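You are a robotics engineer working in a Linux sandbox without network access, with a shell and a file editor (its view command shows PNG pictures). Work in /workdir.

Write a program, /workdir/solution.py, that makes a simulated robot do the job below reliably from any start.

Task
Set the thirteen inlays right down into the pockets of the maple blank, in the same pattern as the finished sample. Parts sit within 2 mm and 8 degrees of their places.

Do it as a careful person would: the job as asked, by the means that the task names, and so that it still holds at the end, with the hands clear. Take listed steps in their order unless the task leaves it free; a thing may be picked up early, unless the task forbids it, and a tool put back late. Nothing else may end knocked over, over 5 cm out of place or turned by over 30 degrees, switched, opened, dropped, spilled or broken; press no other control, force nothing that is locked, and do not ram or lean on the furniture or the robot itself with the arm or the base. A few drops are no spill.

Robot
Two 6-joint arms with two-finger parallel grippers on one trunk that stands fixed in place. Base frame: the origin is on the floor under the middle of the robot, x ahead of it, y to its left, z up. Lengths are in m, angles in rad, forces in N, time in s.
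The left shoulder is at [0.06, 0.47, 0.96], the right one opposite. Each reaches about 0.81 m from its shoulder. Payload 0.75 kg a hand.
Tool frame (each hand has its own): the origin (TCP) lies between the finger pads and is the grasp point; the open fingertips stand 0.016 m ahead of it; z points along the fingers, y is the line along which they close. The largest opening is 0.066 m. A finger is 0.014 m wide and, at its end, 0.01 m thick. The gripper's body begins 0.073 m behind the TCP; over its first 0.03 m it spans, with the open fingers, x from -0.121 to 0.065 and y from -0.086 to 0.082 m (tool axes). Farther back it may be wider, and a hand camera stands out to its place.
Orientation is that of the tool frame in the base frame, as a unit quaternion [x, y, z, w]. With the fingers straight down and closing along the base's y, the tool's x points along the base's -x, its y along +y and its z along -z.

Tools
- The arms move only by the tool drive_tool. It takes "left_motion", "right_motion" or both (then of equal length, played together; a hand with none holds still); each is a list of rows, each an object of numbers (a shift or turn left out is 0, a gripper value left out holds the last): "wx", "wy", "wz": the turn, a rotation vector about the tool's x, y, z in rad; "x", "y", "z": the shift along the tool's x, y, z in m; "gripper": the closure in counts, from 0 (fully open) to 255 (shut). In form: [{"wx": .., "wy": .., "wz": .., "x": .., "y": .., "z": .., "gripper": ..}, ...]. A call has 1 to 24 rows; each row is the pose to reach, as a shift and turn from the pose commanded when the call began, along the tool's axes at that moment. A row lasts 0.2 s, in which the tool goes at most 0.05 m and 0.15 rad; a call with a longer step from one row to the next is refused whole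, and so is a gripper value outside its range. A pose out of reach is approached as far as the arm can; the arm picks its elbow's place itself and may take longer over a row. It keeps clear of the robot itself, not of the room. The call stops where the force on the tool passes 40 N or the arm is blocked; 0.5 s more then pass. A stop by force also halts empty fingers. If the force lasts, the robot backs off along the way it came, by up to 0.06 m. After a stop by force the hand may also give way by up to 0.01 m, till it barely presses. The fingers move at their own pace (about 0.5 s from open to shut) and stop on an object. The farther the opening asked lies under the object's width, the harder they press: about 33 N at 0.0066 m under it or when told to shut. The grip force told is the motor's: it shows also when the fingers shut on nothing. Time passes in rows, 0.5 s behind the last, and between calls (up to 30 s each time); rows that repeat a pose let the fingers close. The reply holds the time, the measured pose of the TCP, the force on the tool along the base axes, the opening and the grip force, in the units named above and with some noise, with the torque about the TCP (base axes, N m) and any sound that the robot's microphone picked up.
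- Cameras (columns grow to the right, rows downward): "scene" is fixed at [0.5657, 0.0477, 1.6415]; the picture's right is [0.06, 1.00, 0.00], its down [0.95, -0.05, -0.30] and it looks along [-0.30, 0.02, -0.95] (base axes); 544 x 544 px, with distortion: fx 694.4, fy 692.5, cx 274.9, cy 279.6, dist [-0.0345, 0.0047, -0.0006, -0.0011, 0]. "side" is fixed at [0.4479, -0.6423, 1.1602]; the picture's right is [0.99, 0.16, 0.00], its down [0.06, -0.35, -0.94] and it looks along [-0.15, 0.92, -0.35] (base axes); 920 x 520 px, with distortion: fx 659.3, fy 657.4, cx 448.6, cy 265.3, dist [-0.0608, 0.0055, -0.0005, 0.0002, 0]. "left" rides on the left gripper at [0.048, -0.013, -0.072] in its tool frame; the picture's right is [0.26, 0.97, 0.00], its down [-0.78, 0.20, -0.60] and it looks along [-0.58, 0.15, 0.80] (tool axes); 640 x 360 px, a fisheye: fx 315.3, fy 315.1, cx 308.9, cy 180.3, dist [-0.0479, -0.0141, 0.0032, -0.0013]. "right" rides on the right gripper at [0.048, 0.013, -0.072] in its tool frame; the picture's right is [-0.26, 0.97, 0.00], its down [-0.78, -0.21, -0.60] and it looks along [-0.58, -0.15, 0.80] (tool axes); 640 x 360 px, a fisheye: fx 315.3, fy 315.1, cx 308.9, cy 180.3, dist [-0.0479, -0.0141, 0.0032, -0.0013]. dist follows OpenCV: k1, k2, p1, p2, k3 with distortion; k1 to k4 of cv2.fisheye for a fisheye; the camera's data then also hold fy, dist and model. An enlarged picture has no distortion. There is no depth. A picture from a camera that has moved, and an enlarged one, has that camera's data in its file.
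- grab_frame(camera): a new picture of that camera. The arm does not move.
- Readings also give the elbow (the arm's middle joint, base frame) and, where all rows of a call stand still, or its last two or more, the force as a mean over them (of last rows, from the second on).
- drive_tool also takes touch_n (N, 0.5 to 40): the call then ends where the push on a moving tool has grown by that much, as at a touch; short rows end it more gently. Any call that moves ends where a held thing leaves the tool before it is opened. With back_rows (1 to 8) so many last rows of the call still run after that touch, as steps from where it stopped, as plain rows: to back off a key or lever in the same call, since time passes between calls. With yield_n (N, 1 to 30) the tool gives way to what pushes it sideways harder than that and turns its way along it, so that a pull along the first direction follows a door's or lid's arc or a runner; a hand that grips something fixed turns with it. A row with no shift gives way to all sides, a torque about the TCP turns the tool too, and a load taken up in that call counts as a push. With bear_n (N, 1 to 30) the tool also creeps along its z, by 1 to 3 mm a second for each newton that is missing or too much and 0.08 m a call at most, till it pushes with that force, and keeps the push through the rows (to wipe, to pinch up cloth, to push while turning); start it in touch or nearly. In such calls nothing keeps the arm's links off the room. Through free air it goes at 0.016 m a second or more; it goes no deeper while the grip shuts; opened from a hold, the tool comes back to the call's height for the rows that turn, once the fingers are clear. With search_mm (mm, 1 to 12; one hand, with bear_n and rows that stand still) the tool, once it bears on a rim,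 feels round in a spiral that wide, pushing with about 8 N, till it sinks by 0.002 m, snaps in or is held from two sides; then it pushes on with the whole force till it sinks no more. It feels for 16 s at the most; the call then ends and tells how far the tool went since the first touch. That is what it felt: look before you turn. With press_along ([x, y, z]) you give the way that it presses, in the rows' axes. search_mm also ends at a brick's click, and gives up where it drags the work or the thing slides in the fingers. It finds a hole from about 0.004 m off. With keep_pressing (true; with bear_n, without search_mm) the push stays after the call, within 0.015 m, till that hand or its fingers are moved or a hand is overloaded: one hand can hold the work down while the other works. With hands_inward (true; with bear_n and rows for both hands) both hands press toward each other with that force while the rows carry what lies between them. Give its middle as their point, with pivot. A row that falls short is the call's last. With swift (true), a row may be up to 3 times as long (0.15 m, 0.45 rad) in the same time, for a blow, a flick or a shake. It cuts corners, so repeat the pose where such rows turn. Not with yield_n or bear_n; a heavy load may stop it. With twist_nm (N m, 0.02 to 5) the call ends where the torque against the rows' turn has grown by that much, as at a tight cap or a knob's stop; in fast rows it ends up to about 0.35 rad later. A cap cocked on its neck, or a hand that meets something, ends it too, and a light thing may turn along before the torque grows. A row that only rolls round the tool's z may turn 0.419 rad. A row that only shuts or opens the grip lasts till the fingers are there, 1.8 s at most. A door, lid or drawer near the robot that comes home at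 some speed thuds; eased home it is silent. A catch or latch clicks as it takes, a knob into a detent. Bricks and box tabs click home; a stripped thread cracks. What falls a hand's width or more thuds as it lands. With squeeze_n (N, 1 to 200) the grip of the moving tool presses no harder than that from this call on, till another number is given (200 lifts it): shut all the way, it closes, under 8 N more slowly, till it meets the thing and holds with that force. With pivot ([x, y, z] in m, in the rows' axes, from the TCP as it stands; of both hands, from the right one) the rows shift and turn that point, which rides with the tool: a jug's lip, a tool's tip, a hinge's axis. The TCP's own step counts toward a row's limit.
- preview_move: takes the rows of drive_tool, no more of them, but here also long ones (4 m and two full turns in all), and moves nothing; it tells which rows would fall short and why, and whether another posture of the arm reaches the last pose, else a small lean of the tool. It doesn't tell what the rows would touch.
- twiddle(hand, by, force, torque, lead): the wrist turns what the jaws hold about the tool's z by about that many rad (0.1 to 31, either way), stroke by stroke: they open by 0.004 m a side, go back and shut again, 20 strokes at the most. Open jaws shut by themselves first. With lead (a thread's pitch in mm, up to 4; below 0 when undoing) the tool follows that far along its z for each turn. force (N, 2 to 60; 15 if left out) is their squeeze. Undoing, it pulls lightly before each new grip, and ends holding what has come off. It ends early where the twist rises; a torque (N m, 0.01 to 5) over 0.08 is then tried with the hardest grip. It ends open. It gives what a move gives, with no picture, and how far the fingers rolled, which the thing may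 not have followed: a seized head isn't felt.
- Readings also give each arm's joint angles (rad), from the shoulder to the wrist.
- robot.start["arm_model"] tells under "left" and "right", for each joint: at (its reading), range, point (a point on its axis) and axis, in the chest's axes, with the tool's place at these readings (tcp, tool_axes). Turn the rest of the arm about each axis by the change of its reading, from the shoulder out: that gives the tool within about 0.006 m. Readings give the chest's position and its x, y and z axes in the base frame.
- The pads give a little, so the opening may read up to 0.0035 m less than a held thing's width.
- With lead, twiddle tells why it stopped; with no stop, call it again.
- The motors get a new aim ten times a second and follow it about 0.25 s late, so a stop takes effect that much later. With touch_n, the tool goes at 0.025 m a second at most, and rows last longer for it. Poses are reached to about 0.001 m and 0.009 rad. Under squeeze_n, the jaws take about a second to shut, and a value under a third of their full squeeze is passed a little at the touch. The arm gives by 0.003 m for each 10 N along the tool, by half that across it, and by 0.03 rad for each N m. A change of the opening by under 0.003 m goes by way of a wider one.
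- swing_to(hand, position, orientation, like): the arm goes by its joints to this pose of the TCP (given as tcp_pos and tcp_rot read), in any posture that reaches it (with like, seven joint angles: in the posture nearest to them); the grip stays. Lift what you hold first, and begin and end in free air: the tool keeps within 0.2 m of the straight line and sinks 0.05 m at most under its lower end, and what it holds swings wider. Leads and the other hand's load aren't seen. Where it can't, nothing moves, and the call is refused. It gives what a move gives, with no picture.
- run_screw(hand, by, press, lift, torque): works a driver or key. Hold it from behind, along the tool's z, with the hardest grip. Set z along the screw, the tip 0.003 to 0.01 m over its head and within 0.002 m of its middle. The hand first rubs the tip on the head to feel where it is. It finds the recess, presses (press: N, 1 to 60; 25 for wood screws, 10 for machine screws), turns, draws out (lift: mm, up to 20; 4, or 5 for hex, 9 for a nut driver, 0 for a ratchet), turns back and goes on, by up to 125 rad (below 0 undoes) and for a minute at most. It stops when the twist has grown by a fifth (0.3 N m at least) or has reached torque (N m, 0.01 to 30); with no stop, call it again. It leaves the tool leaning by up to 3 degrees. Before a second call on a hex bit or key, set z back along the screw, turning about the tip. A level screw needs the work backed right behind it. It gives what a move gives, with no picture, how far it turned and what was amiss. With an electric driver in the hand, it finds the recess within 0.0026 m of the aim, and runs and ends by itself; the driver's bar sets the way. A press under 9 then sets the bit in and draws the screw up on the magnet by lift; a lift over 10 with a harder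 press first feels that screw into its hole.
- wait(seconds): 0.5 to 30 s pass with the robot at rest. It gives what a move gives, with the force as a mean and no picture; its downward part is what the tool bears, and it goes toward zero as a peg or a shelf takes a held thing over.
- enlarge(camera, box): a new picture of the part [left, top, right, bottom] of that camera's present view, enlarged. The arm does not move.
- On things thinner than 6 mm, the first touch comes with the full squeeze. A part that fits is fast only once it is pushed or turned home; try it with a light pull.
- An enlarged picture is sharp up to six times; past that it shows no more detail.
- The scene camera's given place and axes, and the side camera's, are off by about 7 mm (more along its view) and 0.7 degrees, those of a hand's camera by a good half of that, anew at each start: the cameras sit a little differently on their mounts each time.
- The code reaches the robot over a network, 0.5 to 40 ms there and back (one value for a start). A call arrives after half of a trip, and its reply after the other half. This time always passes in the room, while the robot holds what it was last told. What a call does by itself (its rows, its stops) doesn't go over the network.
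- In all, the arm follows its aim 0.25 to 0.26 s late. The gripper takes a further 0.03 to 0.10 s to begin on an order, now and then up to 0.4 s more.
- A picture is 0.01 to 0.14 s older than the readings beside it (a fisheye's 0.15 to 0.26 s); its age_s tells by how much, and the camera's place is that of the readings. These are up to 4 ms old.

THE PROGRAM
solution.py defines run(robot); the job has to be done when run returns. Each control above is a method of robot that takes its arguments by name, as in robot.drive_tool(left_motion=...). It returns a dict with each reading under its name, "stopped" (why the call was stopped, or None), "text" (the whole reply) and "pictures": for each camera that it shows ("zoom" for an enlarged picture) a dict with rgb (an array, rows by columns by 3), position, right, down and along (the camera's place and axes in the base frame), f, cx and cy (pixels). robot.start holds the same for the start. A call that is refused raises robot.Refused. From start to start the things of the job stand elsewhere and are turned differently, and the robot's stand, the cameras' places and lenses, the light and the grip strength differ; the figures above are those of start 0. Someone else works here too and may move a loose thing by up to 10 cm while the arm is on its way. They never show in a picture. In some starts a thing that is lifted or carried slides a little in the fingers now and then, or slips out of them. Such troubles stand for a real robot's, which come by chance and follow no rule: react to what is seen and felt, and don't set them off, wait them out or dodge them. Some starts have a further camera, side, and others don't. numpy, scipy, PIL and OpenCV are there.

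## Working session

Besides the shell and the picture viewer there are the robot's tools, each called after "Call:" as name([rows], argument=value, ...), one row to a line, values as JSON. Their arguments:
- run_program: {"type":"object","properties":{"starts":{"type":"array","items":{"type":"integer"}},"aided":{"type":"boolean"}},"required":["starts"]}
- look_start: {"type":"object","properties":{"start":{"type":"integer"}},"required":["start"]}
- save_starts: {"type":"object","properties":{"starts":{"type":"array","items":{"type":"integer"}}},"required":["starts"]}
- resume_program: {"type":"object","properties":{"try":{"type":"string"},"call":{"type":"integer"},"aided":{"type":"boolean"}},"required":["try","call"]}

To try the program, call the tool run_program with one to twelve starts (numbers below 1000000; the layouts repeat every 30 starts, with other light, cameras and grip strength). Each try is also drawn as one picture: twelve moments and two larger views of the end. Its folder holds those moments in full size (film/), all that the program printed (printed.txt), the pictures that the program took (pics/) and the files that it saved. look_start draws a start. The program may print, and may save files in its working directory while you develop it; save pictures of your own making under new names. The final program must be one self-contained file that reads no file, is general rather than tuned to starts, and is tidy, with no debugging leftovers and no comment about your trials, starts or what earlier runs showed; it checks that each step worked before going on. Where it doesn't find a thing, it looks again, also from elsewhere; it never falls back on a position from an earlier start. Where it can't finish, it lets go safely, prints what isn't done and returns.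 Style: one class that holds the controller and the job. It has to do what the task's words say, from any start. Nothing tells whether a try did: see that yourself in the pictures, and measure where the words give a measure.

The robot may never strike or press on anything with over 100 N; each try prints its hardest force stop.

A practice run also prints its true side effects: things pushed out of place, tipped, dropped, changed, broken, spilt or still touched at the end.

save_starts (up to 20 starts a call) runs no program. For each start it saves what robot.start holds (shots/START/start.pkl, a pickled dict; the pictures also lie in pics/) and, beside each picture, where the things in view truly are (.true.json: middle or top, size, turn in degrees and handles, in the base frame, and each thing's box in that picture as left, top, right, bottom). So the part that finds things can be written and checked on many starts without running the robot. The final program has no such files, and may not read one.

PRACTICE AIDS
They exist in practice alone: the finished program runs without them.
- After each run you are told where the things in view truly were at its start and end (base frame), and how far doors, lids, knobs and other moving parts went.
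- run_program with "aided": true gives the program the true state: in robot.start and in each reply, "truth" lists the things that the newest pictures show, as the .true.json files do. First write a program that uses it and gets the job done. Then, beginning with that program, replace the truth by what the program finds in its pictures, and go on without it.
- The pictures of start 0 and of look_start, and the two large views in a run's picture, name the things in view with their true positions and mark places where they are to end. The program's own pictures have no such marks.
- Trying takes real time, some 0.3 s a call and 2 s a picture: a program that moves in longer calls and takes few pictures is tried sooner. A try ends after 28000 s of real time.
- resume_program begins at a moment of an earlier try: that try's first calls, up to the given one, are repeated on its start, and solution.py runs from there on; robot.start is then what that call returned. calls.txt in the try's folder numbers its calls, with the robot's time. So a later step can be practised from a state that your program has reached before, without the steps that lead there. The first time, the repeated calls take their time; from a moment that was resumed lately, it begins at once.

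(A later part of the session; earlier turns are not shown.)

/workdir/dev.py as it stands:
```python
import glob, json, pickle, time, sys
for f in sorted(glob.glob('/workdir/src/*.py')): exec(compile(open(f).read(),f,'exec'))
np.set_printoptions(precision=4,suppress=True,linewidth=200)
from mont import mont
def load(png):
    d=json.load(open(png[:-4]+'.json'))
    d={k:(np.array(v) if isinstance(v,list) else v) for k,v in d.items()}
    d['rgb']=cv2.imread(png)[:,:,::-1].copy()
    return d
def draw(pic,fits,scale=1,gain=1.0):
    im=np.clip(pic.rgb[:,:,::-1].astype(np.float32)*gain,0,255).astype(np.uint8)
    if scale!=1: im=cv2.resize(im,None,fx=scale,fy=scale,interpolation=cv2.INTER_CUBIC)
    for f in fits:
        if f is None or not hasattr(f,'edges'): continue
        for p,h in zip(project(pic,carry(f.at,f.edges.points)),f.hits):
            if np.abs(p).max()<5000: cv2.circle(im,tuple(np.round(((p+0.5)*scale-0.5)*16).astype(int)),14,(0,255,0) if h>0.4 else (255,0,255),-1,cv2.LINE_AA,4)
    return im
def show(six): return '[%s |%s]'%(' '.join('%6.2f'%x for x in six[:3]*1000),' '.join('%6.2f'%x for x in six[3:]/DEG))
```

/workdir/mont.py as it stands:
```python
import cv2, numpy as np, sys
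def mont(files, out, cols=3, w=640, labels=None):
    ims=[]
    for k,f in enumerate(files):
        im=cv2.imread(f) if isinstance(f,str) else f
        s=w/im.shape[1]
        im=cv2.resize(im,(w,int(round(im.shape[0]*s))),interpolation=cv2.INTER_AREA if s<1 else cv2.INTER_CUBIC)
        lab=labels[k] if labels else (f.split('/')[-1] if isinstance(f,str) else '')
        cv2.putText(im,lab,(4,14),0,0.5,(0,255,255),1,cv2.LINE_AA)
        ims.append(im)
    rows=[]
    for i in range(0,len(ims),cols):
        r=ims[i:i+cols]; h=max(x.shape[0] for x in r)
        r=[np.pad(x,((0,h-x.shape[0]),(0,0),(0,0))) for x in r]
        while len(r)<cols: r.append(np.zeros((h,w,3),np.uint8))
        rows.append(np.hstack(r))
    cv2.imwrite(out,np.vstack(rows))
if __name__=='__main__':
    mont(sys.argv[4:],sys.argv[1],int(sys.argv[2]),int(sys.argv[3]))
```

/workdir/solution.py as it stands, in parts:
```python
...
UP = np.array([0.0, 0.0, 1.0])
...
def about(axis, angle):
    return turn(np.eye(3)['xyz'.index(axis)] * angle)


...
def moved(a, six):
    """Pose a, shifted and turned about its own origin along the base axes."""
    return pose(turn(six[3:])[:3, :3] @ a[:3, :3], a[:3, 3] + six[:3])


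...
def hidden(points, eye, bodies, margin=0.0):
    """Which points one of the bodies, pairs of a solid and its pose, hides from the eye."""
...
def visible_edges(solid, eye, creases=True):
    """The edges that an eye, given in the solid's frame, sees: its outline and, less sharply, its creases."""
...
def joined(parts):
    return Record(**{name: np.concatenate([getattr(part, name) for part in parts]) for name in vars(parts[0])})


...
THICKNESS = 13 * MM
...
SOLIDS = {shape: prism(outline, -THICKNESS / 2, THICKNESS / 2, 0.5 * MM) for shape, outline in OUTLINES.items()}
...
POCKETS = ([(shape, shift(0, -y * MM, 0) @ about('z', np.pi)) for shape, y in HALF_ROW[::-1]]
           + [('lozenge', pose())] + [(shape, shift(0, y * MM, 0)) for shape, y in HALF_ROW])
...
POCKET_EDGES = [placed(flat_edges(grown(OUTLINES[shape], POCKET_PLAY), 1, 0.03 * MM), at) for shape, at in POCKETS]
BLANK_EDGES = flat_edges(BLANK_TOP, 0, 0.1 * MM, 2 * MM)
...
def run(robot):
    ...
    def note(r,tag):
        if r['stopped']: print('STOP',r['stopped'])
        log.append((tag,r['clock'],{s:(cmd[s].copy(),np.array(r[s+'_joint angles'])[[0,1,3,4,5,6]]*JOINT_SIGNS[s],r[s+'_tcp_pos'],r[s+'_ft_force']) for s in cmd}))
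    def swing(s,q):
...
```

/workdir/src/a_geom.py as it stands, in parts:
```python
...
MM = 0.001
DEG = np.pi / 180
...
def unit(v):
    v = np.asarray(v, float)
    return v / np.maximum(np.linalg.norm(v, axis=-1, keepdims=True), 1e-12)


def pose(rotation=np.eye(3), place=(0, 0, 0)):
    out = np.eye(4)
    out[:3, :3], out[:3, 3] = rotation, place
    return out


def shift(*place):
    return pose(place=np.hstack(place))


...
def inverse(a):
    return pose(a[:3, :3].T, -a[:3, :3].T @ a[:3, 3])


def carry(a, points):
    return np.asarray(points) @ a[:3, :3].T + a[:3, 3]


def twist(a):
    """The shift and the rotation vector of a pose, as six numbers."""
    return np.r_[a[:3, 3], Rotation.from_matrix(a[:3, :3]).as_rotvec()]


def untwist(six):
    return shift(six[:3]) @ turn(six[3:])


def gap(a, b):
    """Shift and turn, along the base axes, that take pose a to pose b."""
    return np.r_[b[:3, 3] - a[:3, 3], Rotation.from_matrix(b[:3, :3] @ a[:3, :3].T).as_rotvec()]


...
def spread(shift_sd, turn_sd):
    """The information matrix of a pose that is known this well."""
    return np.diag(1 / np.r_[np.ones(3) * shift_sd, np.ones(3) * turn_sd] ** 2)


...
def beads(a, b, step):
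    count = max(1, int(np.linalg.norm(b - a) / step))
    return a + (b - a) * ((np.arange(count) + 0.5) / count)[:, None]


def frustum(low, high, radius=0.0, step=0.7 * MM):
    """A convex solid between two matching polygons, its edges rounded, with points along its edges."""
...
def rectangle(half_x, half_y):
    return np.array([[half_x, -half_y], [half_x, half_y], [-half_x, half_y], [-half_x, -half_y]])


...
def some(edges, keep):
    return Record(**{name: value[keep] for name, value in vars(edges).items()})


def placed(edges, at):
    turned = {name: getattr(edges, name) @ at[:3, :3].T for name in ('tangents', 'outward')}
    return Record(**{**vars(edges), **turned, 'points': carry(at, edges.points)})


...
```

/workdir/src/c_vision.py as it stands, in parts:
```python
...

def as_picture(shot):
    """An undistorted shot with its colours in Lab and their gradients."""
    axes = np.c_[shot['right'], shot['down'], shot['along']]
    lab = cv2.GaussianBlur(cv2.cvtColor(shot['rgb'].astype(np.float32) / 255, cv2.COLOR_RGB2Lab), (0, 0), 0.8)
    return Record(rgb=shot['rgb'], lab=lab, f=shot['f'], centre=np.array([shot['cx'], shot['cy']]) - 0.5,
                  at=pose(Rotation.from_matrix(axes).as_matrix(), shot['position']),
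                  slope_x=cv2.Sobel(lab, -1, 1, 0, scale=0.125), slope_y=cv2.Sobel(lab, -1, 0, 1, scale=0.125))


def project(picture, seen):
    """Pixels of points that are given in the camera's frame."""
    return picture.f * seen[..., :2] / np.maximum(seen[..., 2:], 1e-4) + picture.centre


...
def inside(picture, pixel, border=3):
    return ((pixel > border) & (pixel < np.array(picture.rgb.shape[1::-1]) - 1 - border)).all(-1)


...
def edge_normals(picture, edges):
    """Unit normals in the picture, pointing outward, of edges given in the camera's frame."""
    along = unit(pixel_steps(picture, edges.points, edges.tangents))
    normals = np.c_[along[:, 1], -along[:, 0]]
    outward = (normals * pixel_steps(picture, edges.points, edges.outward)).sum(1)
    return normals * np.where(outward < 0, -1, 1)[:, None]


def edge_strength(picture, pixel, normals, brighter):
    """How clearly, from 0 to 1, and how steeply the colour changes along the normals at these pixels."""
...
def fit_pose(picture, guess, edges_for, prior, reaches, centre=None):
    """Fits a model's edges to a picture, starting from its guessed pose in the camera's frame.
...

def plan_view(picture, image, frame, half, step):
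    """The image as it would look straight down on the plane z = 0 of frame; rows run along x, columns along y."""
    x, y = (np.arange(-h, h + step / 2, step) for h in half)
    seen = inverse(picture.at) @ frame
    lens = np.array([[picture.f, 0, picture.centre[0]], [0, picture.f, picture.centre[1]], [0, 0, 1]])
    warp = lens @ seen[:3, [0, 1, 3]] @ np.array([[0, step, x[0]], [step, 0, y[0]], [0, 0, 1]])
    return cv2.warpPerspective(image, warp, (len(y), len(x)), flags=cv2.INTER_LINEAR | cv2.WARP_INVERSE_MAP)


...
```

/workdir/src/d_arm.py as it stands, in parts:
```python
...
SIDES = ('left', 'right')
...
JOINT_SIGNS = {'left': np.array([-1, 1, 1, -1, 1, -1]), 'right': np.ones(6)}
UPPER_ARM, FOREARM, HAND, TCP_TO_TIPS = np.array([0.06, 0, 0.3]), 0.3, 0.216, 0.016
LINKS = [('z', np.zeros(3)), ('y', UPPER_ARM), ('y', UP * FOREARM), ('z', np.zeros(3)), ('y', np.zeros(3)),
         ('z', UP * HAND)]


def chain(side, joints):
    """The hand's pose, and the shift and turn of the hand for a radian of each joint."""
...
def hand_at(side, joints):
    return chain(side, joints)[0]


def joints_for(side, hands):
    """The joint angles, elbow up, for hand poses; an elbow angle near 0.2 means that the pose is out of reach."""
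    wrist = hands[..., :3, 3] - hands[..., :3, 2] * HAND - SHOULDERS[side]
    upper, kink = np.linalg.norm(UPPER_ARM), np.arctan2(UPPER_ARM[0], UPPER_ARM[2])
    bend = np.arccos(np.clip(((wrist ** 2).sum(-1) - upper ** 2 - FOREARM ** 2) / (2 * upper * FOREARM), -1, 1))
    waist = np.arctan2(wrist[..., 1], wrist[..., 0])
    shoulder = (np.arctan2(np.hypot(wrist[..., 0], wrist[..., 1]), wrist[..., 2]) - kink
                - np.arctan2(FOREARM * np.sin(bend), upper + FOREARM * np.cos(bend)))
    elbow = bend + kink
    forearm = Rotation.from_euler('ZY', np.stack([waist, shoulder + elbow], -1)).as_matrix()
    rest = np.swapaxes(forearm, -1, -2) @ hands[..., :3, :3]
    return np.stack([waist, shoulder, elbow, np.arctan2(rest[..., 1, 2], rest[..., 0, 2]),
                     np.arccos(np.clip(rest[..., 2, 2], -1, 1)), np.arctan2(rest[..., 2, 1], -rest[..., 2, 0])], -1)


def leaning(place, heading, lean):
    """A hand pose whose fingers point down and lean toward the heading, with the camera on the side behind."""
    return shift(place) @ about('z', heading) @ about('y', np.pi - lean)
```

```bash
cd /workdir && python3 - <<'EOF'
s=open('src/c_vision.py').read()
s=s.replace('''def as_picture(shot):
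    """An undistorted shot with its colours in Lab and their gradients."""
    axes = np.c_[shot['right'], shot['down'], shot['along']]
    lab = cv2.GaussianBlur(cv2.cvtColor(shot['rgb'].astype(np.float32) / 255, cv2.COLOR_RGB2Lab), (0, 0), 0.8)
    return Record(rgb=shot['rgb'], lab=lab, f=shot['f'], centre=np.array([shot['cx'], shot['cy']]) - 0.5,
                  at=pose(Rotation.from_matrix(axes).as_matrix(), shot['position']),
                  slope_x=cv2.Sobel(lab, -1, 1, 0, scale=0.125), slope_y=cv2.Sobel(lab, -1, 0, 1, scale=0.125))
''','''def developed(rgb, f, centre, at):
    """A pinhole picture with its colours in Lab and their gradients."""
    lab = cv2.GaussianBlur(cv2.cvtColor(rgb.astype(np.float32) / 255, cv2.COLOR_RGB2Lab), (0, 0), 0.8)
    return Record(rgb=rgb, lab=lab, f=f, centre=centre, at=at,
                  slope_x=cv2.Sobel(lab, -1, 1, 0, scale=0.125), slope_y=cv2.Sobel(lab, -1, 0, 1, scale=0.125))


def camera_pose(shot):
    return pose(Rotation.from_matrix(np.c_[shot['right'], shot['down'], shot['along']]).as_matrix(), shot['position'])


def as_picture(shot):
    return developed(shot['rgb'], shot['f'], np.array([shot['cx'], shot['cy']]) - 0.5, camera_pose(shot))


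def coarser(picture, f):
    scale = min(1.0, f / picture.f)
    rgb = cv2.resize(picture.rgb, None, fx=scale, fy=scale, interpolation=cv2.INTER_AREA)
    return developed(rgb, picture.f * scale, (picture.centre + 0.5) * scale - 0.5, picture.at)
''')
s=s.replace('''def plan_view(''','''def slide(picture, guesses, edges_for, reach, grain=0.4 * MM):
    """The best of the guessed poses, in the camera's frame, each moved by up to reach across the view."""
    depth = np.median(carry(guesses[0], edges_for(guesses[0]).points)[:, 2])
    coarse = coarser(picture, depth / grain)
    steps = np.arange(-np.ceil(reach * coarse.f / depth), reach * coarse.f / depth + 1)
    offsets = np.stack(np.meshgrid(steps, steps), -1).reshape(-1, 2)
    best_score, best = 0.0, guesses[0]
    for guess in guesses:
        edges = placed(edges_for(guess), guess)
        edges = some(edges, inside(coarse, project(coarse, edges.points), 0))
        edges = some(edges, slice(None, None, 1 + len(edges.points) // 120))
        if len(edges.points) < 8:
            continue
        clear, _ = edge_strength(coarse, project(coarse, edges.points)[:, None] + offsets,
                                 edge_normals(coarse, edges), edges.brighter)
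        scores = clear.mean(0) * (1 - 0.1 * (offsets ** 2).sum(1) / steps[0] ** 2)
        if scores.max() > best_score:
            best_score, best = scores.max(), shift(offsets[scores.argmax()] * depth / coarse.f, 0) @ guess
    return best


def plan_view(''')
open('src/c_vision.py','w').write(s)
EOF
cat >> src/d_arm.py <<'EOF'


def wedge(sign):
    low, high = rectangle(5 * MM, 0.83 * MM) + [0, 0.83 * MM], rectangle(23 * MM, 12 * MM) + [0, 16.6 * MM]
    return frustum(np.c_[low * [1, sign], np.zeros(4)], np.c_[high * [1, sign], np.full(4, -54 * MM)], step=3 * MM)


FINGERS = {sign: wedge(sign) for sign in (-1, 1)}
FINGER_RIM = np.array([[10.8, 15.0, -30], [5, 1.65, 0], [5, 0, 0], [-5, 0, 0], [-20.2, 3.9, -45]]) * MM
CAMERA_MOUNTS = {'left': untwist([0.048, -0.013, -0.088, -0.5435, -0.4182, 1.2643]),
                 'right': untwist([0.048, 0.013, -0.088, -0.4577, -0.5949, 1.7669])}


def fingers(hand, opening):
    return [(solid, hand @ shift(0, sign * opening / 2, 0)) for sign, solid in FINGERS.items()]


def finger_edges(opening):
    """The outline of the open fingertips, as the hand's camera sees it."""
    rows = []
    for sign in (-1, 1):
        rim = (FINGER_RIM + [0, opening / 2, 0]) * [1, sign, 1]
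        for a, b, outward in zip(rim, rim[1:], ([1, 0, 0], [1, 0, 0], [0, -sign, 0], [0, -sign, 0])):
            rows += [np.r_[point, unit(b - a), outward] for point in beads(a, b, 0.4 * MM)]
    points, tangents, outward = np.split(np.array(rows), 3, axis=1)
    ones = np.ones(len(points))
    return Record(points=points, tangents=tangents, outward=outward, brighter=ones, rim=ones > 0, blur=ones * 0.05 * MM)
EOF
cat > t5.py <<'EOF'
from dev import *
for s in SIDES:
    o=[]
    for k in range(30):
        st=pickle.load(open(f'shots/{k}/start.pkl','rb'))
        tool=pose(Rotation.from_quat(st[s+'_tcp_rot']).as_matrix(),st[s+'_tcp_pos'])
        o.append(twist(inverse(tool)@camera_pose(st['pictures'][s])))
    print(s,np.mean(o,0))
ims=[]
for s in SIDES:
  out=[]
  for k in range(30):
    st=pickle.load(open(f'shots/{k}/start.pkl','rb')); p=st['pictures'][s]
    K=np.array([[p['f'],0,p['cx']-.5],[0,p['fy'],p['cy']-.5],[0,0,1]]); K2=np.array([[500,0,320],[0,500,320],[0,0,1.]])
    m=cv2.fisheye.initUndistortRectifyMap(K,np.array(p['dist']),np.eye(3),K2,(640,640),cv2.CV_32FC1)
    pic=developed(cv2.remap(p['rgb'],*m,cv2.INTER_CUBIC),500,np.array([320,320.]),np.eye(4))
    E=finger_edges(st[s+'_opening']); g=inverse(CAMERA_MOUNTS[s])
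    t=time.time()
    a=slide(pic,[shift(0,0,d*MM)@g for d in (0,-4,4,-8,8)],lambda T:E,12*MM,0.6*MM)
    f=fit_pose(pic,a,lambda T:E,spread(8*MM,0.5*DEG),[2*MM,1*MM,.5*MM],centre=g)
    out.append(np.r_[gap(CAMERA_MOUNTS[s],inverse(f.at))*[1e3,1e3,1e3,57,57,57],f.support,time.time()-t])
    if k<2: ims.append(draw(pic,[f],gain=2)[100:500])
  out=np.array(out); ok=out[:,6]>.5; print(s,ok.sum(),out[ok].mean(0),out[ok].std(0),np.abs(out[ok]).max(0)); print(out[:,6].round(2))
mont(ims,'pics/a.png',2,640)
EOF
python3 t5.py
```

```text
left [ 0.0485 -0.0127 -0.0722 -0.5438 -0.4184  1.2642]
right [ 0.0484  0.0127 -0.0726 -0.4483 -0.5823  1.7592]
left 30 [-3.8173  0.8698  0.1327  0.1021  0.2016  0.0602  0.9101  0.1851] [3.7556 2.1976 4.5261 0.2294 0.1731 0.1954 0.0229 0.0832] [11.4598  6.1995  9.8459  0.4892  0.4473  0.4561  0.9582  0.5312]
[0.93 0.9  0.91 0.91 0.92 0.91 0.96 0.92 0.89 0.92 0.93 0.91 0.93 0.92 0.93 0.92 0.9  0.92 0.91 0.92 0.87 0.85 0.87 0.91 0.91 0.93 0.92 0.93 0.86 0.88]
right 30 [-3.9882 -0.7906 -0.3905 -0.1505  0.9427 -0.6417  0.9274  0.1625] [3.0526 2.5406 3.4657 0.207  0.2034 0.2027 0.0227 0.027 ] [8.9983 6.4066 8.8527 0.6993 1.3689 1.1813 0.961  0.2747]
[0.94 0.93 0.94 0.96 0.93 0.95 0.87 0.94 0.86 0.92 0.94 0.95 0.96 0.94 0.92 0.9  0.93 0.91 0.91 0.94 0.9  0.95 0.93 0.93 0.92 0.89 0.94 0.93 0.95 0.94]
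```

```bash
cd /workdir && python3 - <<'EOF'
s=open('src/d_arm.py').read()
s=s.replace('''UPPER_ARM, FOREARM, HAND, TCP_TO_TIPS = np.array([0.06, 0, 0.3]), 0.3, 0.216, 0.016
LINKS = [('z', np.zeros(3)), ('y', UPPER_ARM), ('y', UP * FOREARM), ('z', np.zeros(3)), ('y', np.zeros(3)),
         ('z', UP * HAND)]
''','''UPPER_ARM, FOREARM, HAND = np.array([0.06, 0, 0.3]), 0.3, np.array([0.0038, 0, 0.216])
TCP = shift(-0.0038, 0, -0.016)
LINKS = [('z', np.zeros(3)), ('y', UPPER_ARM), ('y', UP * FOREARM), ('z', np.zeros(3)), ('y', np.zeros(3)),
         ('z', HAND)]
SAG = np.array([0, 22, -8, 0, 15, 0]) / 1000            # where the joints rest, relative to their command
STICTION = np.array([4.2, 12, 7, 2.2, 2.5, 5.2]) / 1000  # how far they trail it while they move
WIDEST = 66 * MM
''')
s=s.replace("hands[..., :3, 2] * HAND -","hands[..., :3, :3] @ HAND -")
s=s.replace('''[0.048, -0.013, -0.088, -0.5435, -0.4182, 1.2643]''','[0.0446, -0.0127, -0.088, -0.5438, -0.4184, 1.2642]').replace('[0.048, 0.013, -0.088, -0.4577, -0.5949, 1.7669]','[0.0446, 0.0127, -0.088, -0.4483, -0.5823, 1.7592]')
s=s.replace('''def leaning(''','''def reachable(joints):
    """Whether these postures keep clear of the joints' limits and of a straight elbow or wrist."""
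    return ((joints > [-1.9, -1.2, 0.62, -2.8, 0.3, -2.85]) & (joints < [1.9, 1.12, 2.8, 2.8, 2.05, 2.85])).all(-1)


def joints_to(side, joints, place):
    """The posture with the same wrist angles that brings the fingertips nearest to a place, above all in height."""
    joints = np.array(joints)
    for _ in range(8):
        at, rates = chain(side, joints)
        miss = place - at[:3, 3]
        step = np.linalg.solve(rates[:3, :3].T @ rates[:3, :3] + 1e-3 * np.eye(3), rates[:3, :3].T @ miss)
        joints[:3] += np.clip(step, -0.3, 0.3)
        joints[2] = max(joints[2], 0.5)
        if np.abs(miss).max() < 0.3 * MM:
            break
    at, rates = chain(side, joints)
    joints[1] += (place[2] - at[2, 3]) / rates[2, 1]
    return joints


def between(a, b, share):
    return moved(a, gap(a, b) * share)


def leaning(''')
open('src/d_arm.py','w').write(s)
EOF
cat > src/m_job.py <<'EOF'
# ---------------------------------------------------------------- the job

class Mishap(Exception):
    """A step did not work out."""


class InlaySetter:
    """Controls both arms and sets the inlays."""

    def __init__(self, robot):
        self.robot = robot
        self.arms = {side: Record(side=side, command=None, direction=np.zeros(6), sag=SAG.copy(), error=np.zeros(6),
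                                  mount=CAMERA_MOUNTS[side], lens=robot.start['pictures'][side]) for side in SIDES}
        self.blank = None
        self.take_readings(robot.start)

    # ------------------------------------------------------------ moving

    def take_readings(self, reply):
        for side, arm in self.arms.items():
            arm.joints = np.array(reply[side + '_joint angles'])[[0, 1, 3, 4, 5, 6]] * JOINT_SIGNS[side]
            arm.opening = reply[side + '_opening']

    def hand(self, arm):
        """Where the hand truly is, as far as that is known."""
        return moved(hand_at(arm.side, arm.joints), arm.error)

    def posture(self, arm, hand):
        """The joint readings at which the hand truly has this pose."""
        return joints_for(arm.side, moved(hand, -arm.error))

    def swing(self, arm, joints):
        tool = hand_at(arm.side, joints) @ TCP
        self.take_readings(self.robot.swing_to(
            hand=arm.side, position=tool[:3, 3].tolist(),
            orientation=Rotation.from_matrix(tool[:3, :3]).as_quat().tolist(),
            like=np.insert(joints * JOINT_SIGNS[arm.side], 2, 0).tolist()))
        arm.command, arm.direction, arm.sag = joints, np.zeros(6), SAG.copy()

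    def send(self, arm, commands, opening=None, **options):
        """Drives the arm through joint commands, in as many rows and calls as that needs."""
        rows = [arm.command]
        for command in commands:
            step = gap(hand_at(arm.side, rows[-1]) @ TCP, hand_at(arm.side, command) @ TCP)
            count = 1 + int(max(np.linalg.norm(step[:3]) / 0.04, np.linalg.norm(step[3:]) / 0.125))
            rows += list(np.linspace(rows[-1], command, count + 1)[1:])
        grip = {} if opening is None else {'gripper': float(np.clip(255 * (1 - opening / WIDEST), 0, 255))}
        for first in range(1, len(rows), 24):
            batch, origin = rows[first:first + 24], inverse(hand_at(arm.side, arm.command) @ TCP)
            motion = [dict(zip(('x', 'y', 'z', 'wx', 'wy', 'wz'),
                               twist(origin @ hand_at(arm.side, row) @ TCP).tolist()), **grip) for row in batch]
            reply = self.robot.drive_tool(**{arm.side + '_motion': motion}, **options)
            self.take_readings(reply)
            arm.command = batch[-1]
            if reply['stopped']:
                arm.command = None
                raise Mishap(f"the {arm.side} arm stopped: {reply['stopped']}")

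    def follow(self, arm, path, free=True, **options):
        """Leads the joints along a path, commanding them ahead by their sag and friction."""
        commands, last = [], arm.joints
        for joints in path:
            arm.direction = np.where(np.abs(joints - last) > 0.0007, np.sign(joints - last), arm.direction)
            commands.append(joints - arm.sag + arm.direction * STICTION)
            last = joints
        self.send(arm, commands, **options)
        if free:
            arm.sag = np.clip(arm.sag + arm.joints - last, SAG - 0.07, SAG + 0.07)

    def run_up(self, arm, hand):
        """Postures that bring each joint to this pose from the same side every time, as on the way down."""
        joints, above = self.posture(arm, hand), self.posture(arm, shift(0, 0, 3 * MM) @ hand)
        behind = above - 0.003 * np.sign(joints - above + 0.0003)
        return [behind, behind, behind, joints]

    def settle(self, arm, hand, **options):
        path = self.run_up(arm, hand)
        self.follow(arm, path + path[-1:], **options)

    def line(self, arm, start, end, step=8 * MM):
        span = gap(start, end)
        count = 1 + int(max(np.linalg.norm(span[:3]) / step, np.linalg.norm(span[3:]) / (6 * step)))
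        return [self.posture(arm, between(start, end, (i + 1) / count)) for i in range(count)]

    def travel(self, arm, hand, **options):
        """Takes the hand to a pose, in a bow over whatever lies between."""
        start, end = arm.joints, self.posture(arm, hand)
        a, b = hand_at(arm.side, start)[:3, 3], hand_at(arm.side, end)[:3, 3]
        count = 2 + int(max(np.linalg.norm(b - a) / 0.035, np.abs(end - start)[3:].sum() / 0.16))
        top = max(a[2], b[2], 0.83)
        path = [joints_to(arm.side, start, np.r_[a[:2], top])]
        path += [joints_to(arm.side, start + (end - start) * t, np.r_[(a + (b - a) * t)[:2], top])
                 for t in np.arange(1, count + 1) / count]
        self.follow(arm, path + self.run_up(arm, hand) + [end], **options)

    def set_fingers(self, arm, opening, **options):
        self.send(arm, [arm.command], opening=opening, **options)

    # ------------------------------------------------------------ looking

    def look(self, arm, target, width):
        """An enlarged picture, by the hand's camera, of about this width round a point."""
        camera, lens = self.hand(arm) @ arm.mount, arm.lens
        seen = carry(inverse(camera), target)
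        angle = np.arctan2(np.hypot(*seen[:2]), seen[2])
        middle = [lens['cx'], lens['cy']] + lens['f'] * angle * (1 + lens['dist'][0] * angle ** 2) * unit(seen[:2])
        size = np.array(lens['rgb'].shape[1::-1])
        half = int(np.clip(lens['f'] * np.arctan2(width / 2, np.linalg.norm(seen)), 54, size.min() / 2))
        middle = np.clip(middle, half, size - half).astype(int)
        reply = self.robot.enlarge(camera=arm.side, box=np.r_[middle - half, middle + half].tolist())
        picture = as_picture(reply['pictures']['zoom'])
        picture.at = camera
        return picture

    def find_own_fingertips(self, arm):
        """Measures where the hand's camera sits, from the outline of the open fingers."""
        hand = self.hand(arm)
        picture, edges = self.look(arm, carry(hand, [0, 0, -0.01]), 0.12), finger_edges(arm.opening)
        given = inverse(CAMERA_MOUNTS[arm.side])
        guess = slide(picture, [shift(0, 0, z * MM) @ given for z in (0, -4, 4, -8, 8)], lambda _: edges, 14 * MM,
                      0.6 * MM)
        fit = fit_pose(picture, guess, lambda _: edges, spread(8 * MM, 0.5 * DEG), [2 * MM, 1 * MM, 0.5 * MM], given)
        self.seen('fingers', picture, fit)
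        if fit.support > 0.6:
            arm.mount = inverse(fit.at)
        return fit.support > 0.6

    def blockers(self, arm, held=None):
        """The fingers and what they hold, as bodies in the camera's frame."""
        hand = inverse(arm.mount)
        return fingers(hand, arm.opening) + ([(SOLIDS[held[0]], hand @ held[1])] if held else [])

    def fit_inlay(self, arm, picture, shape, guess, prior, reach):
        """Fits an inlay whose pose in the hand's frame is about known."""
        solid, bodies = SOLIDS[shape], self.blockers(arm)

        def edges_for(at):
            edges = visible_edges(solid, inverse(at)[:3, 3])
            return some(edges, ~hidden(carry(at, edges.points), np.zeros(3), bodies, 0.4 * MM))

        centre = inverse(arm.mount) @ guess
        start = slide(picture, [centre], edges_for, reach) if reach > 2 * MM else centre
        fit = fit_pose(picture, start, edges_for, prior, [1.5 * MM, 1 * MM, 0.5 * MM], centre)
        fit.in_hand = arm.mount @ fit.at
        self.seen(shape, picture, fit)
        return fit

    def fit_blank(self, arm, picture, near, reach, held=None):
        """Fits the blank round the pose near, given in its frame, and corrects where the hand is thought to be."""
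        bodies, model = self.blockers(arm, held), placed(joined(POCKET_EDGES + [BLANK_EDGES]), inverse(near))

        def edges_for(at):
            return some(model, ~hidden(carry(at, model.points), np.zeros(3), bodies, 1 * MM))

        centre = inverse(picture.at) @ self.blank @ near
        tries = [shift(unit(centre[:3, 3]) * reach * z) @ centre for z in (0, -0.4, 0.4, -0.8, 0.8)]
        start = slide(picture, tries, edges_for, reach, 0.6 * MM)
        fit = fit_pose(picture, start, edges_for, spread(reach, 4 * reach), [2 * MM, 1 * MM, 0.5 * MM], centre)
        self.seen('blank', picture, fit)
        if fit.support > 0.35:
            arm.error = gap(hand_at(arm.side, arm.joints), self.blank @ near @ inverse(arm.mount @ fit.at))
        return fit

    def seen(self, what, picture, fit):
        pass
EOF
cat > exp/devhead.py <<'EOF'
import pickle, time
np.set_printoptions(precision=4,suppress=True,linewidth=200)
def show(six): return '[%s |%s]'%(' '.join('%6.2f'%x for x in six[:3]*1000),' '.join('%6.2f'%x for x in six[3:]/DEG))
LOG=open('log.txt','w')
def say(*a): print(*a,file=LOG,flush=True)
class Dev(InlaySetter):
    n=0; last=None; truth={}
    def take_readings(s,r):
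        InlaySetter.take_readings(s,r); s.reply=r
    def look(s,arm,target,width):
        p=InlaySetter.look(s,arm,target,width); s.n+=1
        pickle.dump(dict(rgb=cv2.imencode('.png',p.rgb)[1],f=p.f,centre=p.centre,at=p.at,arm={k:v for k,v in vars(arm).items() if k!='lens'},blank=s.blank),open('k%03d.pkl'%s.n,'wb'))
        p.n=s.n; p.im=np.clip(255*(p.rgb[:,:,::-1]/255.)**0.7,0,255).astype(np.uint8); cv2.imwrite('v%03d.jpg'%p.n,p.im)
        return p
    def seen(s,what,p,f):
        say('   pic',getattr(p,'n',0),what,'support %.2f n %d'%(f.support,f.count))
        if hasattr(f,'edges') and hasattr(p,'im'):
            for q,h in zip(project(p,carry(f.at,f.edges.points)),f.hits):
                if np.abs(q).max()<5000: cv2.circle(p.im,tuple(np.round(q*16).astype(int)),14,(0,255,0) if h>0.4 else (255,0,255),-1,cv2.LINE_AA,4)
            cv2.imwrite('v%03d.jpg'%p.n,p.im)
EOF
cat > exp/e5.py <<'EOF'
def run(robot):
    j=Dev(robot); arm=j.arms['left']; j.blank=shift(0.553,0.035,0.788)
    j.swing(j.arms['right'],joints_for('right',leaning([0.25,-0.40,1.0],0,0)))
    j.swing(arm,joints_for('left',leaning([0.45,0.14,0.9],0,0.3)))
    j.find_own_fingertips(arm); say('mount',show(gap(CAMERA_MOUNTS['left'],arm.mount)))
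    # shape, place, yaw of the inlay frame, pocket, heading in the inlay frame, lean, width
    for shape,place,yaw,k,head,lean,width in [('dot',[0.428,0.087,0.7535],0,11,-0.5,0.2,12),('bar',[0.473,0.009,0.7535],-100,10,0,0.45,8),('diamond',[0.391,0.119,0.7465],96,9,-57.3*DEG,0.35,15.1)]:
        T=shift(place)@about('z',yaw*DEG)
        if shape=='bar': T=shift(place)@about('z',-10*DEG+np.pi/2); T=min([T@about('z',a) for a in (0,np.pi)],key=lambda t:-t[0,0]+t[1,0])
        if shape=='diamond': T=shift(place)@about('z',(-174+90)*DEG); T=min([T@about('z',a) for a in (0,np.pi)],key=lambda t:-(t@about('z',head))[0,0]+(t@about('z',head))[1,0])
        if shape=='bar': T=shift(place)@about('z',-10*DEG)
        G=leaning([0,0,(-1+5*abs(np.sin(lean)))*MM],head,lean)
        say(shape,'pick q',joints_for('left',T@G),'put q',joints_for('left',j.blank@POCKETS[k][1]@G))
        j.travel(arm,shift(0,0,.03)@T@G,opening=(width+14)*MM)
        for h,reach in ((14,12),(0,3),(0,2)):
            p=j.look(arm,T[:3,3],0.05 if reach>5 else 0.035)
            f=j.fit_inlay(arm,p,shape,inverse(j.hand(arm))@T,spread(reach*MM,np.array([3,3,10 if shape!='dot' else .1])*DEG),reach*MM)
            T2=j.hand(arm)@f.in_hand; say('  inlay moved',show(gap(T,T2)),'hand off',show(gap(T2@G,j.hand(arm)))); T=T2
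            if reach>2:
                H=shift(0,0,h*MM)@T@G; j.follow(arm,j.line(arm,j.hand(arm),shift(0,0,3*MM)@H)+j.run_up(arm,H)[1:]+[j.posture(arm,H)])
        j.set_fingers(arm,0,squeeze_n=20); say('grip',arm.opening,j.reply['left_gripper_force'],j.reply['clock'])
        H=j.hand(arm); j.follow(arm,j.line(arm,H,shift(0,0,.03)@H))
        held=f.in_hand
        p=j.look(arm,carry(j.hand(arm),held[:3,3]),0.035)
        f=j.fit_inlay(arm,p,shape,held,spread(2*MM,np.array([3,3,3 if shape!='dot' else .1])*DEG),3*MM); say('  in hand',show(gap(held,f.in_hand)),'vs plan',show(gap(inverse(G),f.in_hand)),arm.opening); held=f.in_hand
        P=j.blank@POCKETS[k][1]
        def goal(h): return P@shift(0,0,h*MM+THICKNESS/2)@inverse(held)
        j.travel(arm,goal(15))
        for it,h in enumerate((3,3,3,-6,-10,None)):
            p=j.look(arm,P[:3,3]+[0,0,.005],0.1 if it==0 else 0.06)
            f=j.fit_inlay(arm,p,shape,held,spread(.5*MM,np.array([1,1,1 if shape!='dot' else .1])*DEG),0); d=gap(held,f.in_hand)
            e0=arm.error; j.fit_blank(arm,p,POCKETS[k][1],12*MM if it==0 else 4*MM,(shape,held))
            say('  error',show(arm.error),'held change',show(d),'\n      inlay vs pocket',show(gap(P@shift(0,0,THICKNESS/2),j.hand(arm)@f.in_hand)),j.reply['left_ft_force'])
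            if h==3: j.settle(arm,goal(h)); H=goal(h)
            elif h: j.follow(arm,j.line(arm,H,shift(0,0,-9*MM if h==-6 else -6*MM)@H,2*MM),free=False); H=shift(0,0,-9*MM)@H
        j.set_fingers(arm,(width+5)*MM)
        H=j.hand(arm); j.follow(arm,j.line(arm,H,shift(0,0,.03)@H))
        p=j.look(arm,P[:3,3]+[0,0,.005],0.06); j.fit_blank(arm,p,POCKETS[k][1],4*MM)
        f=j.fit_inlay(arm,p,shape,inverse(j.hand(arm))@P,spread(3*MM,np.array([3,3,3 if shape!='dot' else .1])*DEG),5*MM)
        say('  released',show(gap(P@shift(0,0,THICKNESS/2),j.hand(arm)@f.in_hand)))
EOF
cat > mk.sh <<'EOF'
#!/bin/bash
cd /workdir; (for f in src/*.py; do cat $f; echo; echo; done; [ -n "$1" ] && cat exp/devhead.py "$@") > solution.py
EOF
chmod +x mk.sh; ./mk.sh exp/e5.py; cat > dry.py <<'EOF'
# kinematic dry run: checks row limits and python errors, pictures are blank
import runpy, numpy as np, os, pickle, sys
os.makedirs('/tmp/dry',exist_ok=True); os.chdir('/tmp/dry'); G=runpy.run_path('/workdir/solution.py'); globals().update({k:v for k,v in G.items() if not k.startswith('__')})
class R:
    t=0; calls=0
    def __init__(s):
        s.start=pickle.load(open('/workdir/shots/0/start.pkl','rb')); s.T={}; s.o={h:.066 for h in SIDES}
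        for h in SIDES: s.T[h]=pose(Rotation.from_quat(s.start[h+'_tcp_rot']).as_matrix(),s.start[h+'_tcp_pos'])
    def rep(s):
        r=dict(s.start,clock=s.t,stopped=None)
        for h in SIDES: r[h+'_joint angles']=np.insert((joints_for(h,s.T[h]@inverse(TCP))+SAG)*JOINT_SIGNS[h],2,0); r[h+'_opening']=s.o[h]
        return r
    def swing_to(s,hand,position,orientation,like): s.T[hand]=pose(Rotation.from_quat(orientation).as_matrix(),position); return s.rep()
    def wait(s,**k): return s.rep()
    def enlarge(s,camera,box): return {'pictures':{'zoom':dict(s.start['pictures'][camera],rgb=np.full((640,640,3),128,np.uint8),f=1000,cx=320,cy=500)}}
    def drive_tool(s,**k):
        for h in SIDES:
            if h+'_motion' in k:
                m=k[h+'_motion']; a=np.array([[0]*6]+[[r.get(n,0) for n in ('x','y','z','wx','wy','wz')] for r in m]); d=np.array([gap(untwist(x),untwist(y)) for x,y in zip(a,a[1:])])
                assert len(d)<=24 and np.linalg.norm(d[:,:3],axis=1).max()<.05 and np.linalg.norm(d[:,3:],axis=1).max()<.15,d
                s.T[h]=s.T[h]@untwist(a[-1]); s.o[h]=.066*(1-m[-1]['gripper']/255) if 'gripper' in m[-1] else s.o[h]
        s.t+=.2*len(d)+.5; return s.rep()
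r=R(); run(r); print(r.t)
EOF
python3 dry.py; grep "pick q" /tmp/dry/log.txt
```

```text
66.80000000000001
dot pick q [-0.8292  0.7505  1.433   0.0923  0.7707 -0.3895] put q [-0.5842  0.8764  1.0536  0.0197  1.0124 -0.0929]
bar pick q [-0.942   0.9641  1.0583  0.4215  0.8303 -1.009 ] put q [-0.7     0.8141  1.2309  0.4075  0.7853 -0.9452]
diamond pick q [-0.961   0.7476  1.4995  0.4297  0.9638 -1.8964] put q [-0.5901  0.879   1.0753 -0.1794  0.8722  0.5037]
```

Call:
run_program(starts=[0])

```text
start 0: the program ran to its end; ended at 95 s after 76 calls; force stops 0; side effects: none; picture: runs/009_start0/film.png
truly, at the start (base frame, m): red arrow inlay middle [0.491, 0.116, 0.753], turned -89.0 degrees; black dot inlay middle [0.428, 0.087, 0.753], turned 86.0 degrees; teal bar inlay middle [0.497, -0.043, 0.752], turned 112.0 degrees; purple diamond inlay middle [0.428, -0.069, 0.753], turned 100.0 degrees; black bar inlay middle [0.373, 0.195, 0.746], turned 6.0 degrees; red dot inlay middle [0.473, 0.061, 0.753], turned 91.0 degrees; teal lozenge inlay middle [0.366, 0.012, 0.746], turned -81.0 degrees; red dot inlay middle [0.473, -0.095, 0.753], turned 82.0 degrees; black bar inlay middle [0.379, -0.107, 0.746], turned 77.0 degrees; purple diamond inlay middle [0.391, 0.119, 0.746], turned -174.0 degrees; teal bar inlay middle [0.473, 0.009, 0.753], turned -10.0 degrees; black dot inlay middle [0.415, -0.027, 0.753], turned 159.0 degrees; red arrow inlay middle [0.505, 0.219, 0.747], turned 112.0 degrees; green cue tip middle [0.412, 0.319, 0.761], turned -90.0 degrees; white ferrule middle [0.46, 0.319, 0.759], turned -90.0 degrees; felt-topped inlay board middle [0.451, 0.035, 0.743], turned -90.0 degrees
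truly, at the end (base frame, m): red arrow inlay middle [0.49, 0.117, 0.753], turned -89.0 degrees; black dot inlay middle [0.553, 0.149, 0.789], turned 68.0 degrees; teal bar inlay middle [0.496, -0.043, 0.751], turned 112.0 degrees; purple diamond inlay middle [0.427, -0.068, 0.753], turned 100.0 degrees; black bar inlay middle [0.373, 0.195, 0.746], turned 6.0 degrees; red dot inlay middle [0.472, 0.062, 0.753], turned 91.0 degrees; teal lozenge inlay middle [0.366, 0.012, 0.746], turned -81.0 degrees; red dot inlay middle [0.472, -0.094, 0.753], turned 82.0 degrees; black bar inlay middle [0.379, -0.107, 0.746], turned 77.0 degrees; purple diamond inlay middle [0.378, 0.092, 0.746], turned -174.0 degrees; teal bar inlay middle [0.467, 0.012, 0.753], turned -7.0 degrees; black dot inlay middle [0.414, -0.026, 0.753], turned 159.0 degrees; red arrow inlay middle [0.505, 0.219, 0.747], turned 112.0 degrees; pocketed maple blank middle [0.553, 0.035, 0.764], turned -90.0 degrees; finished inlay sample middle [0.65, 0.083, 0.774], turned -96.0 degrees; felt-topped inlay board middle [0.45, 0.037, 0.743], turned -90.0 degrees
```

```bash
cd /workdir && d=$(ls -d runs/* | tail -1); cat $d/log.txt | paste -sd' ' | sed 's/   pic/\npic/g; s/  */ /g' | cut -c1-330
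```

```text
pic 1 fingers support 0.95 n 462 mount [ 1.29 0.50 -6.10 | 0.50 0.15 -0.08] dot pick q [-0.8292 0.7505 1.433 0.0923 0.7707 -0.3895] put q [-0.5842 0.8764 1.0536 0.0197 1.0124 -0.0929] 
pic 2 dot support 0.76 n 65 inlay moved [ -0.96 -2.80 1.57 | -0.08 0.64 -0.00] hand off [ 0.71 10.40 22.97 | 0.76 0.04 0.13] 
pic 3 dot support 0.77 n 70 inlay moved [ -0.84 0.85 -0.82 | 0.05 -0.28 -0.00] hand off [ 2.45 -5.88 20.90 | -0.43 0.02 -0.29] 
pic 4 dot support 0.76 n 70 inlay moved [ -0.33 -0.96 0.55 | -0.34 -0.48 0.00] hand off [ 1.34 0.77 -0.02 | 0.01 -0.13 0.10] grip 0.0108 18.7 15.9 
pic 5 dot support 0.96 n 29 in hand [ -1.05 1.36 0.06 | -0.45 -0.56 0.09] vs plan [ -0.26 0.04 -0.12 | -0.36 -0.45 0.17] 0.0107 
pic 6 dot support 0.93 n 30 
pic 6 blank support 0.85 n 322 error [ 0.79 1.06 -0.24 | 1.53 1.13 -0.89] held change [ 0.04 -0.04 0.34 | -0.05 -0.65 0.01] inlay vs pocket [ 1.14 -5.14 17.74 | 1.41 0.26 -1.27] [0.7, -0.6, 0.9] 
pic 7 dot support 0.83 n 30 
pic 7 blank support 0.87 n 109 error [ 0.80 0.05 -0.89 | 1.25 -0.72 -0.82] held change [ 0.10 -0.06 0.24 | -0.17 -0.08 0.03] inlay vs pocket [ -0.97 -0.51 -0.17 | -0.14 -2.05 -0.06] [0.3, -0.4, 1.5] 
pic 8 dot support 0.85 n 30 
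pic 8 blank support 0.85 n 130 error [ -0.05 -0.23 -0.39 | 0.31 -1.10 -1.31] held change [ 0.04 -0.12 0.36 | 0.17 -0.42 -0.03] inlay vs pocket [ 1.74 4.61 2.77 | -1.31 -0.80 -0.43] [-1.3, 0.3, 1.0] 
pic 9 dot support 0.90 n 29 
pic 9 blank support 0.84 n 144 error [ 0.21 0.98 -0.96 | 0.44 -0.94 -1.25] held change [ 0.13 -0.11 0.19 | 0.11 -0.20 -0.02] inlay vs pocket [ -0.15 -0.06 2.87 | -0.07 -0.00 -0.04] [0.7, -0.4, 0.8] 
pic 10 dot support 0.52 n 30 
pic 10 blank support 0.85 n 97 error [ 0.62 0.82 -0.91 | 1.05 -0.83 -0.96] held change [ 0.05 -0.10 0.33 | 0.16 -0.30 -0.03] inlay vs pocket [ 0.58 0.07 -4.15 | 0.41 0.06 0.33] [-0.9, -1.2, 2.3] 
pic 11 dot support 0.47 n 29 
pic 11 blank support 0.82 n 91 error [ 0.80 0.15 -0.45 | 1.56 -0.74 -0.70] held change [ 0.16 -0.09 -0.05 | 0.17 0.18 -0.03] inlay vs pocket [ 0.62 -0.54 -5.73 | 0.21 0.23 0.40] [-1.8, 1.2, 7.6] 
pic 12 blank support 0.79 n 199 
pic 12 dot support 0.65 n 70 released [ -0.15 0.01 -4.56 | 0.19 -1.19 0.00] bar pick q [-0.942 0.9641 1.0583 0.4215 0.8303 -1.009 ] put q [-0.7 0.8141 1.2309 0.4075 0.7853 -0.9452] 
pic 13 bar support 0.31 n 112 inlay moved [ 3.49 1.62 2.31 | -0.34 -0.81 0.13] hand off [ -3.51 -5.05 28.95 | -0.95 0.85 -0.77] 
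pic 14 bar support 0.30 n 112 inlay moved [ 0.50 -0.52 -0.38 | -0.24 -0.49 -1.10] hand off [ -2.80 1.53 17.39 | 0.34 0.44 1.23] 
pic 15 bar support 0.35 n 112 inlay moved [ -2.15 -0.10 2.23 | 0.73 -2.21 0.79] hand off [ 2.96 -2.55 1.75 | -1.13 1.80 -0.92] grip 0.0002 13.3 44.9 
pic 16 bar support 0.13 n 42 in hand [ -3.39 -0.28 -0.71 | 0.07 -0.56 0.23] vs plan [ 0.39 1.70 -0.74 | -1.64 -2.13 0.09] 0.0002 
pic 17 bar support 0.02 n 43 
pic 17 blank support 0.88 n 486 error [ 1.36 2.76 -0.37 | 0.76 0.02 -1.13] held change [ 0.08 -0.01 0.04 | -0.07 -0.12 -0.02] inlay vs pocket [ 4.92 2.85 22.66 | -0.69 0.14 0.41] [1.2, -0.5, 1.0] 
pic 18 bar support 0.12 n 43 
pic 18 blank support 0.88 n 210 error [ 0.79 2.75 -0.48 | 0.45 -0.22 -1.45] held change [ 0.16 -0.06 -0.03 | 0.32 -0.09 -0.40] inlay vs pocket [ 0.79 1.03 2.56 | -0.83 -0.34 -0.34] [-1.4, 0.9, 1.0] 
pic 19 bar support 0.68 n 40 
pic 19 blank support 0.91 n 114 error [ 1.04 3.03 -0.53 | 0.28 0.13 -1.78] held change [ -0.37 -0.49 -0.06 | 0.19 0.11 0.13] inlay vs pocket [ -1.60 -0.44 1.15 | 0.13 0.76 -0.23] [-1.4, 0.7, 1.2] 
pic 20 bar support 0.15 n 42 
pic 20 blank support 0.84 n 214 error [ 0.98 2.38 -0.89 | 0.19 -0.08 -1.84] held change [ 0.03 -0.24 0.08 | -0.07 -0.17 -0.18] inlay vs pocket [ 0.61 -3.52 6.45 | -0.43 -0.86 0.15] [0.7, -1.4, 1.0] 
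pic 21 bar support 0.26 n 42 
pic 21 blank support 0.88 n 75 error [ 0.92 2.87 -1.30 | 0.34 0.23 -1.68] held change [ -0.15 -0.27 0.09 | -0.71 0.03 -0.23] inlay vs pocket [ -0.04 0.26 -6.57 | 0.83 0.47 0.54] [-0.3, -0.5, 2.6] 
pic 22 bar support 0.25 n 41 
pic 22 blank support 0.91 n 74 error [ 0.92 3.66 -1.37 | 0.40 0.36 -1.51] held change [ -0.28 -0.24 0.02 | -0.68 0.04 -0.33] inlay vs pocket [ 0.05 0.26 -6.45 | 0.73 -0.21 0.65] [-5.2, 2.2, 12.7] 
pic 23 blank support 0.83 n 302 
pic 23 bar support 0.66 n 112 released [ 0.04 0.60 -12.49 | 5.01 -2.26 -1.02] diamond pick q [-0.961 0.7476 1.4995 0.4297 0.9638 -1.8964] put q [-0.5901 0.879 1.0753 -0.1794 0.8722 0.5037] 
pic 24 diamond support 0.19 n 122 inlay moved [ 5.96 -12.79 -6.04 | 0.49 0.23 0.32] hand off [ -5.76 14.11 37.72 | -1.45 -1.29 -0.32] 
pic 25 diamond support 0.11 n 122 inlay moved [ -4.15 -1.02 -1.39 | 0.72 -1.30 -1.15] hand off [ 1.93 3.98 13.02 | 0.26 1.88 1.22] 
pic 26 diamond support 0.17 n 104 inlay moved [ -0.81 0.41 -0.13 | -0.87 -0.11 0.99] hand off [ 4.12 -6.58 5.48 | -0.06 -0.51 -1.22] grip 0.0001 10.7 74.7 
pic 27 diamond support 0.02 n 56 in hand [ -0.84 -0.68 -0.19 | 0.72 0.72 -1.10] vs plan [ 0.43 7.12 5.08 | -0.07 1.08 -2.09] 0.0001 
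pic 28 diamond support 0.03 n 56 
pic 28 blank support 0.89 n 343 error [ 0.23 0.36 0.22 | -0.06 -0.02 -1.68] held change [ 0.09 0.17 0.00 | 0.00 -0.03 -0.01] inlay vs pocket [ 1.25 -2.40 19.89 | -0.20 -0.11 0.51] [-0.6, 0.1, 1.6] 
pic 29 diamond support 0.25 n 59 
pic 29 blank support 0.91 n 165 error [ 0.06 1.15 0.39 | 0.13 0.28 -1.48] held change [ 0.71 0.34 0.37 | -0.45 0.35 -0.23] inlay vs pocket [ -0.47 -0.54 2.08 | 0.56 -0.17 0.25] [-0.6, 0.2, 1.0] 
pic 30 diamond support 0.42 n 56 
pic 30 blank support 0.94 n 130 error [ 0.66 1.18 2.05 | -0.49 0.52 -1.67] held change [ -0.18 -0.15 0.02 | -0.25 -0.01 0.24] inlay vs pocket [ -2.02 -0.33 1.46 | -0.26 0.60 0.23] [0.7, -1.8, 0.6] 
pic 31 diamond support 0.60 n 54 
pic 31 blank support 0.95 n 124 error [ 0.07 0.51 1.82 | -0.58 0.64 -1.68] held change [ -0.68 -0.30 -0.20 | 0.25 -0.26 -0.53] inlay vs pocket [ -1.45 1.11 1.76 | -0.18 0.33 0.02] [2.3, -0.6, 0.7] 
pic 32 diamond support 0.13 n 53 
pic 32 blank support 0.93 n 126 error [ 0.32 0.69 2.08 | -0.62 0.50 -1.63] held change [ -0.42 0.81 -0.29 | -0.25 0.44 0.27] inlay vs pocket [ -0.74 0.83 -2.68 | 0.42 0.17 -0.20] [-1.5, 1.0, 0.8] 
pic 33 diamond support 0.08 n 56 
pic 33 blank support 0.91 n 146 error [ -0.37 0.93 -0.29 | 0.15 0.38 -1.56] held change [ -0.19 0.23 -0.00 | -0.33 -0.05 -0.40] inlay vs pocket [ 1.18 -0.76 -8.22 | 0.32 -0.65 0.66] [-2.0, 1.7, 0.2] 
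pic 34 blank support 0.92 n 348 
pic 34 diamond support 0.47 n 122 released [ -0.18 0.98 -11.37 | 0.27 -5.88 0.16]
```

```bash
cd /workdir && d=runs/009_start0; python3 mont.py pics/a.png 4 480 $d/v0{02,04,05,06,09,10,11,12,13,15,24,26}.jpg
```

```text
(no output)
```

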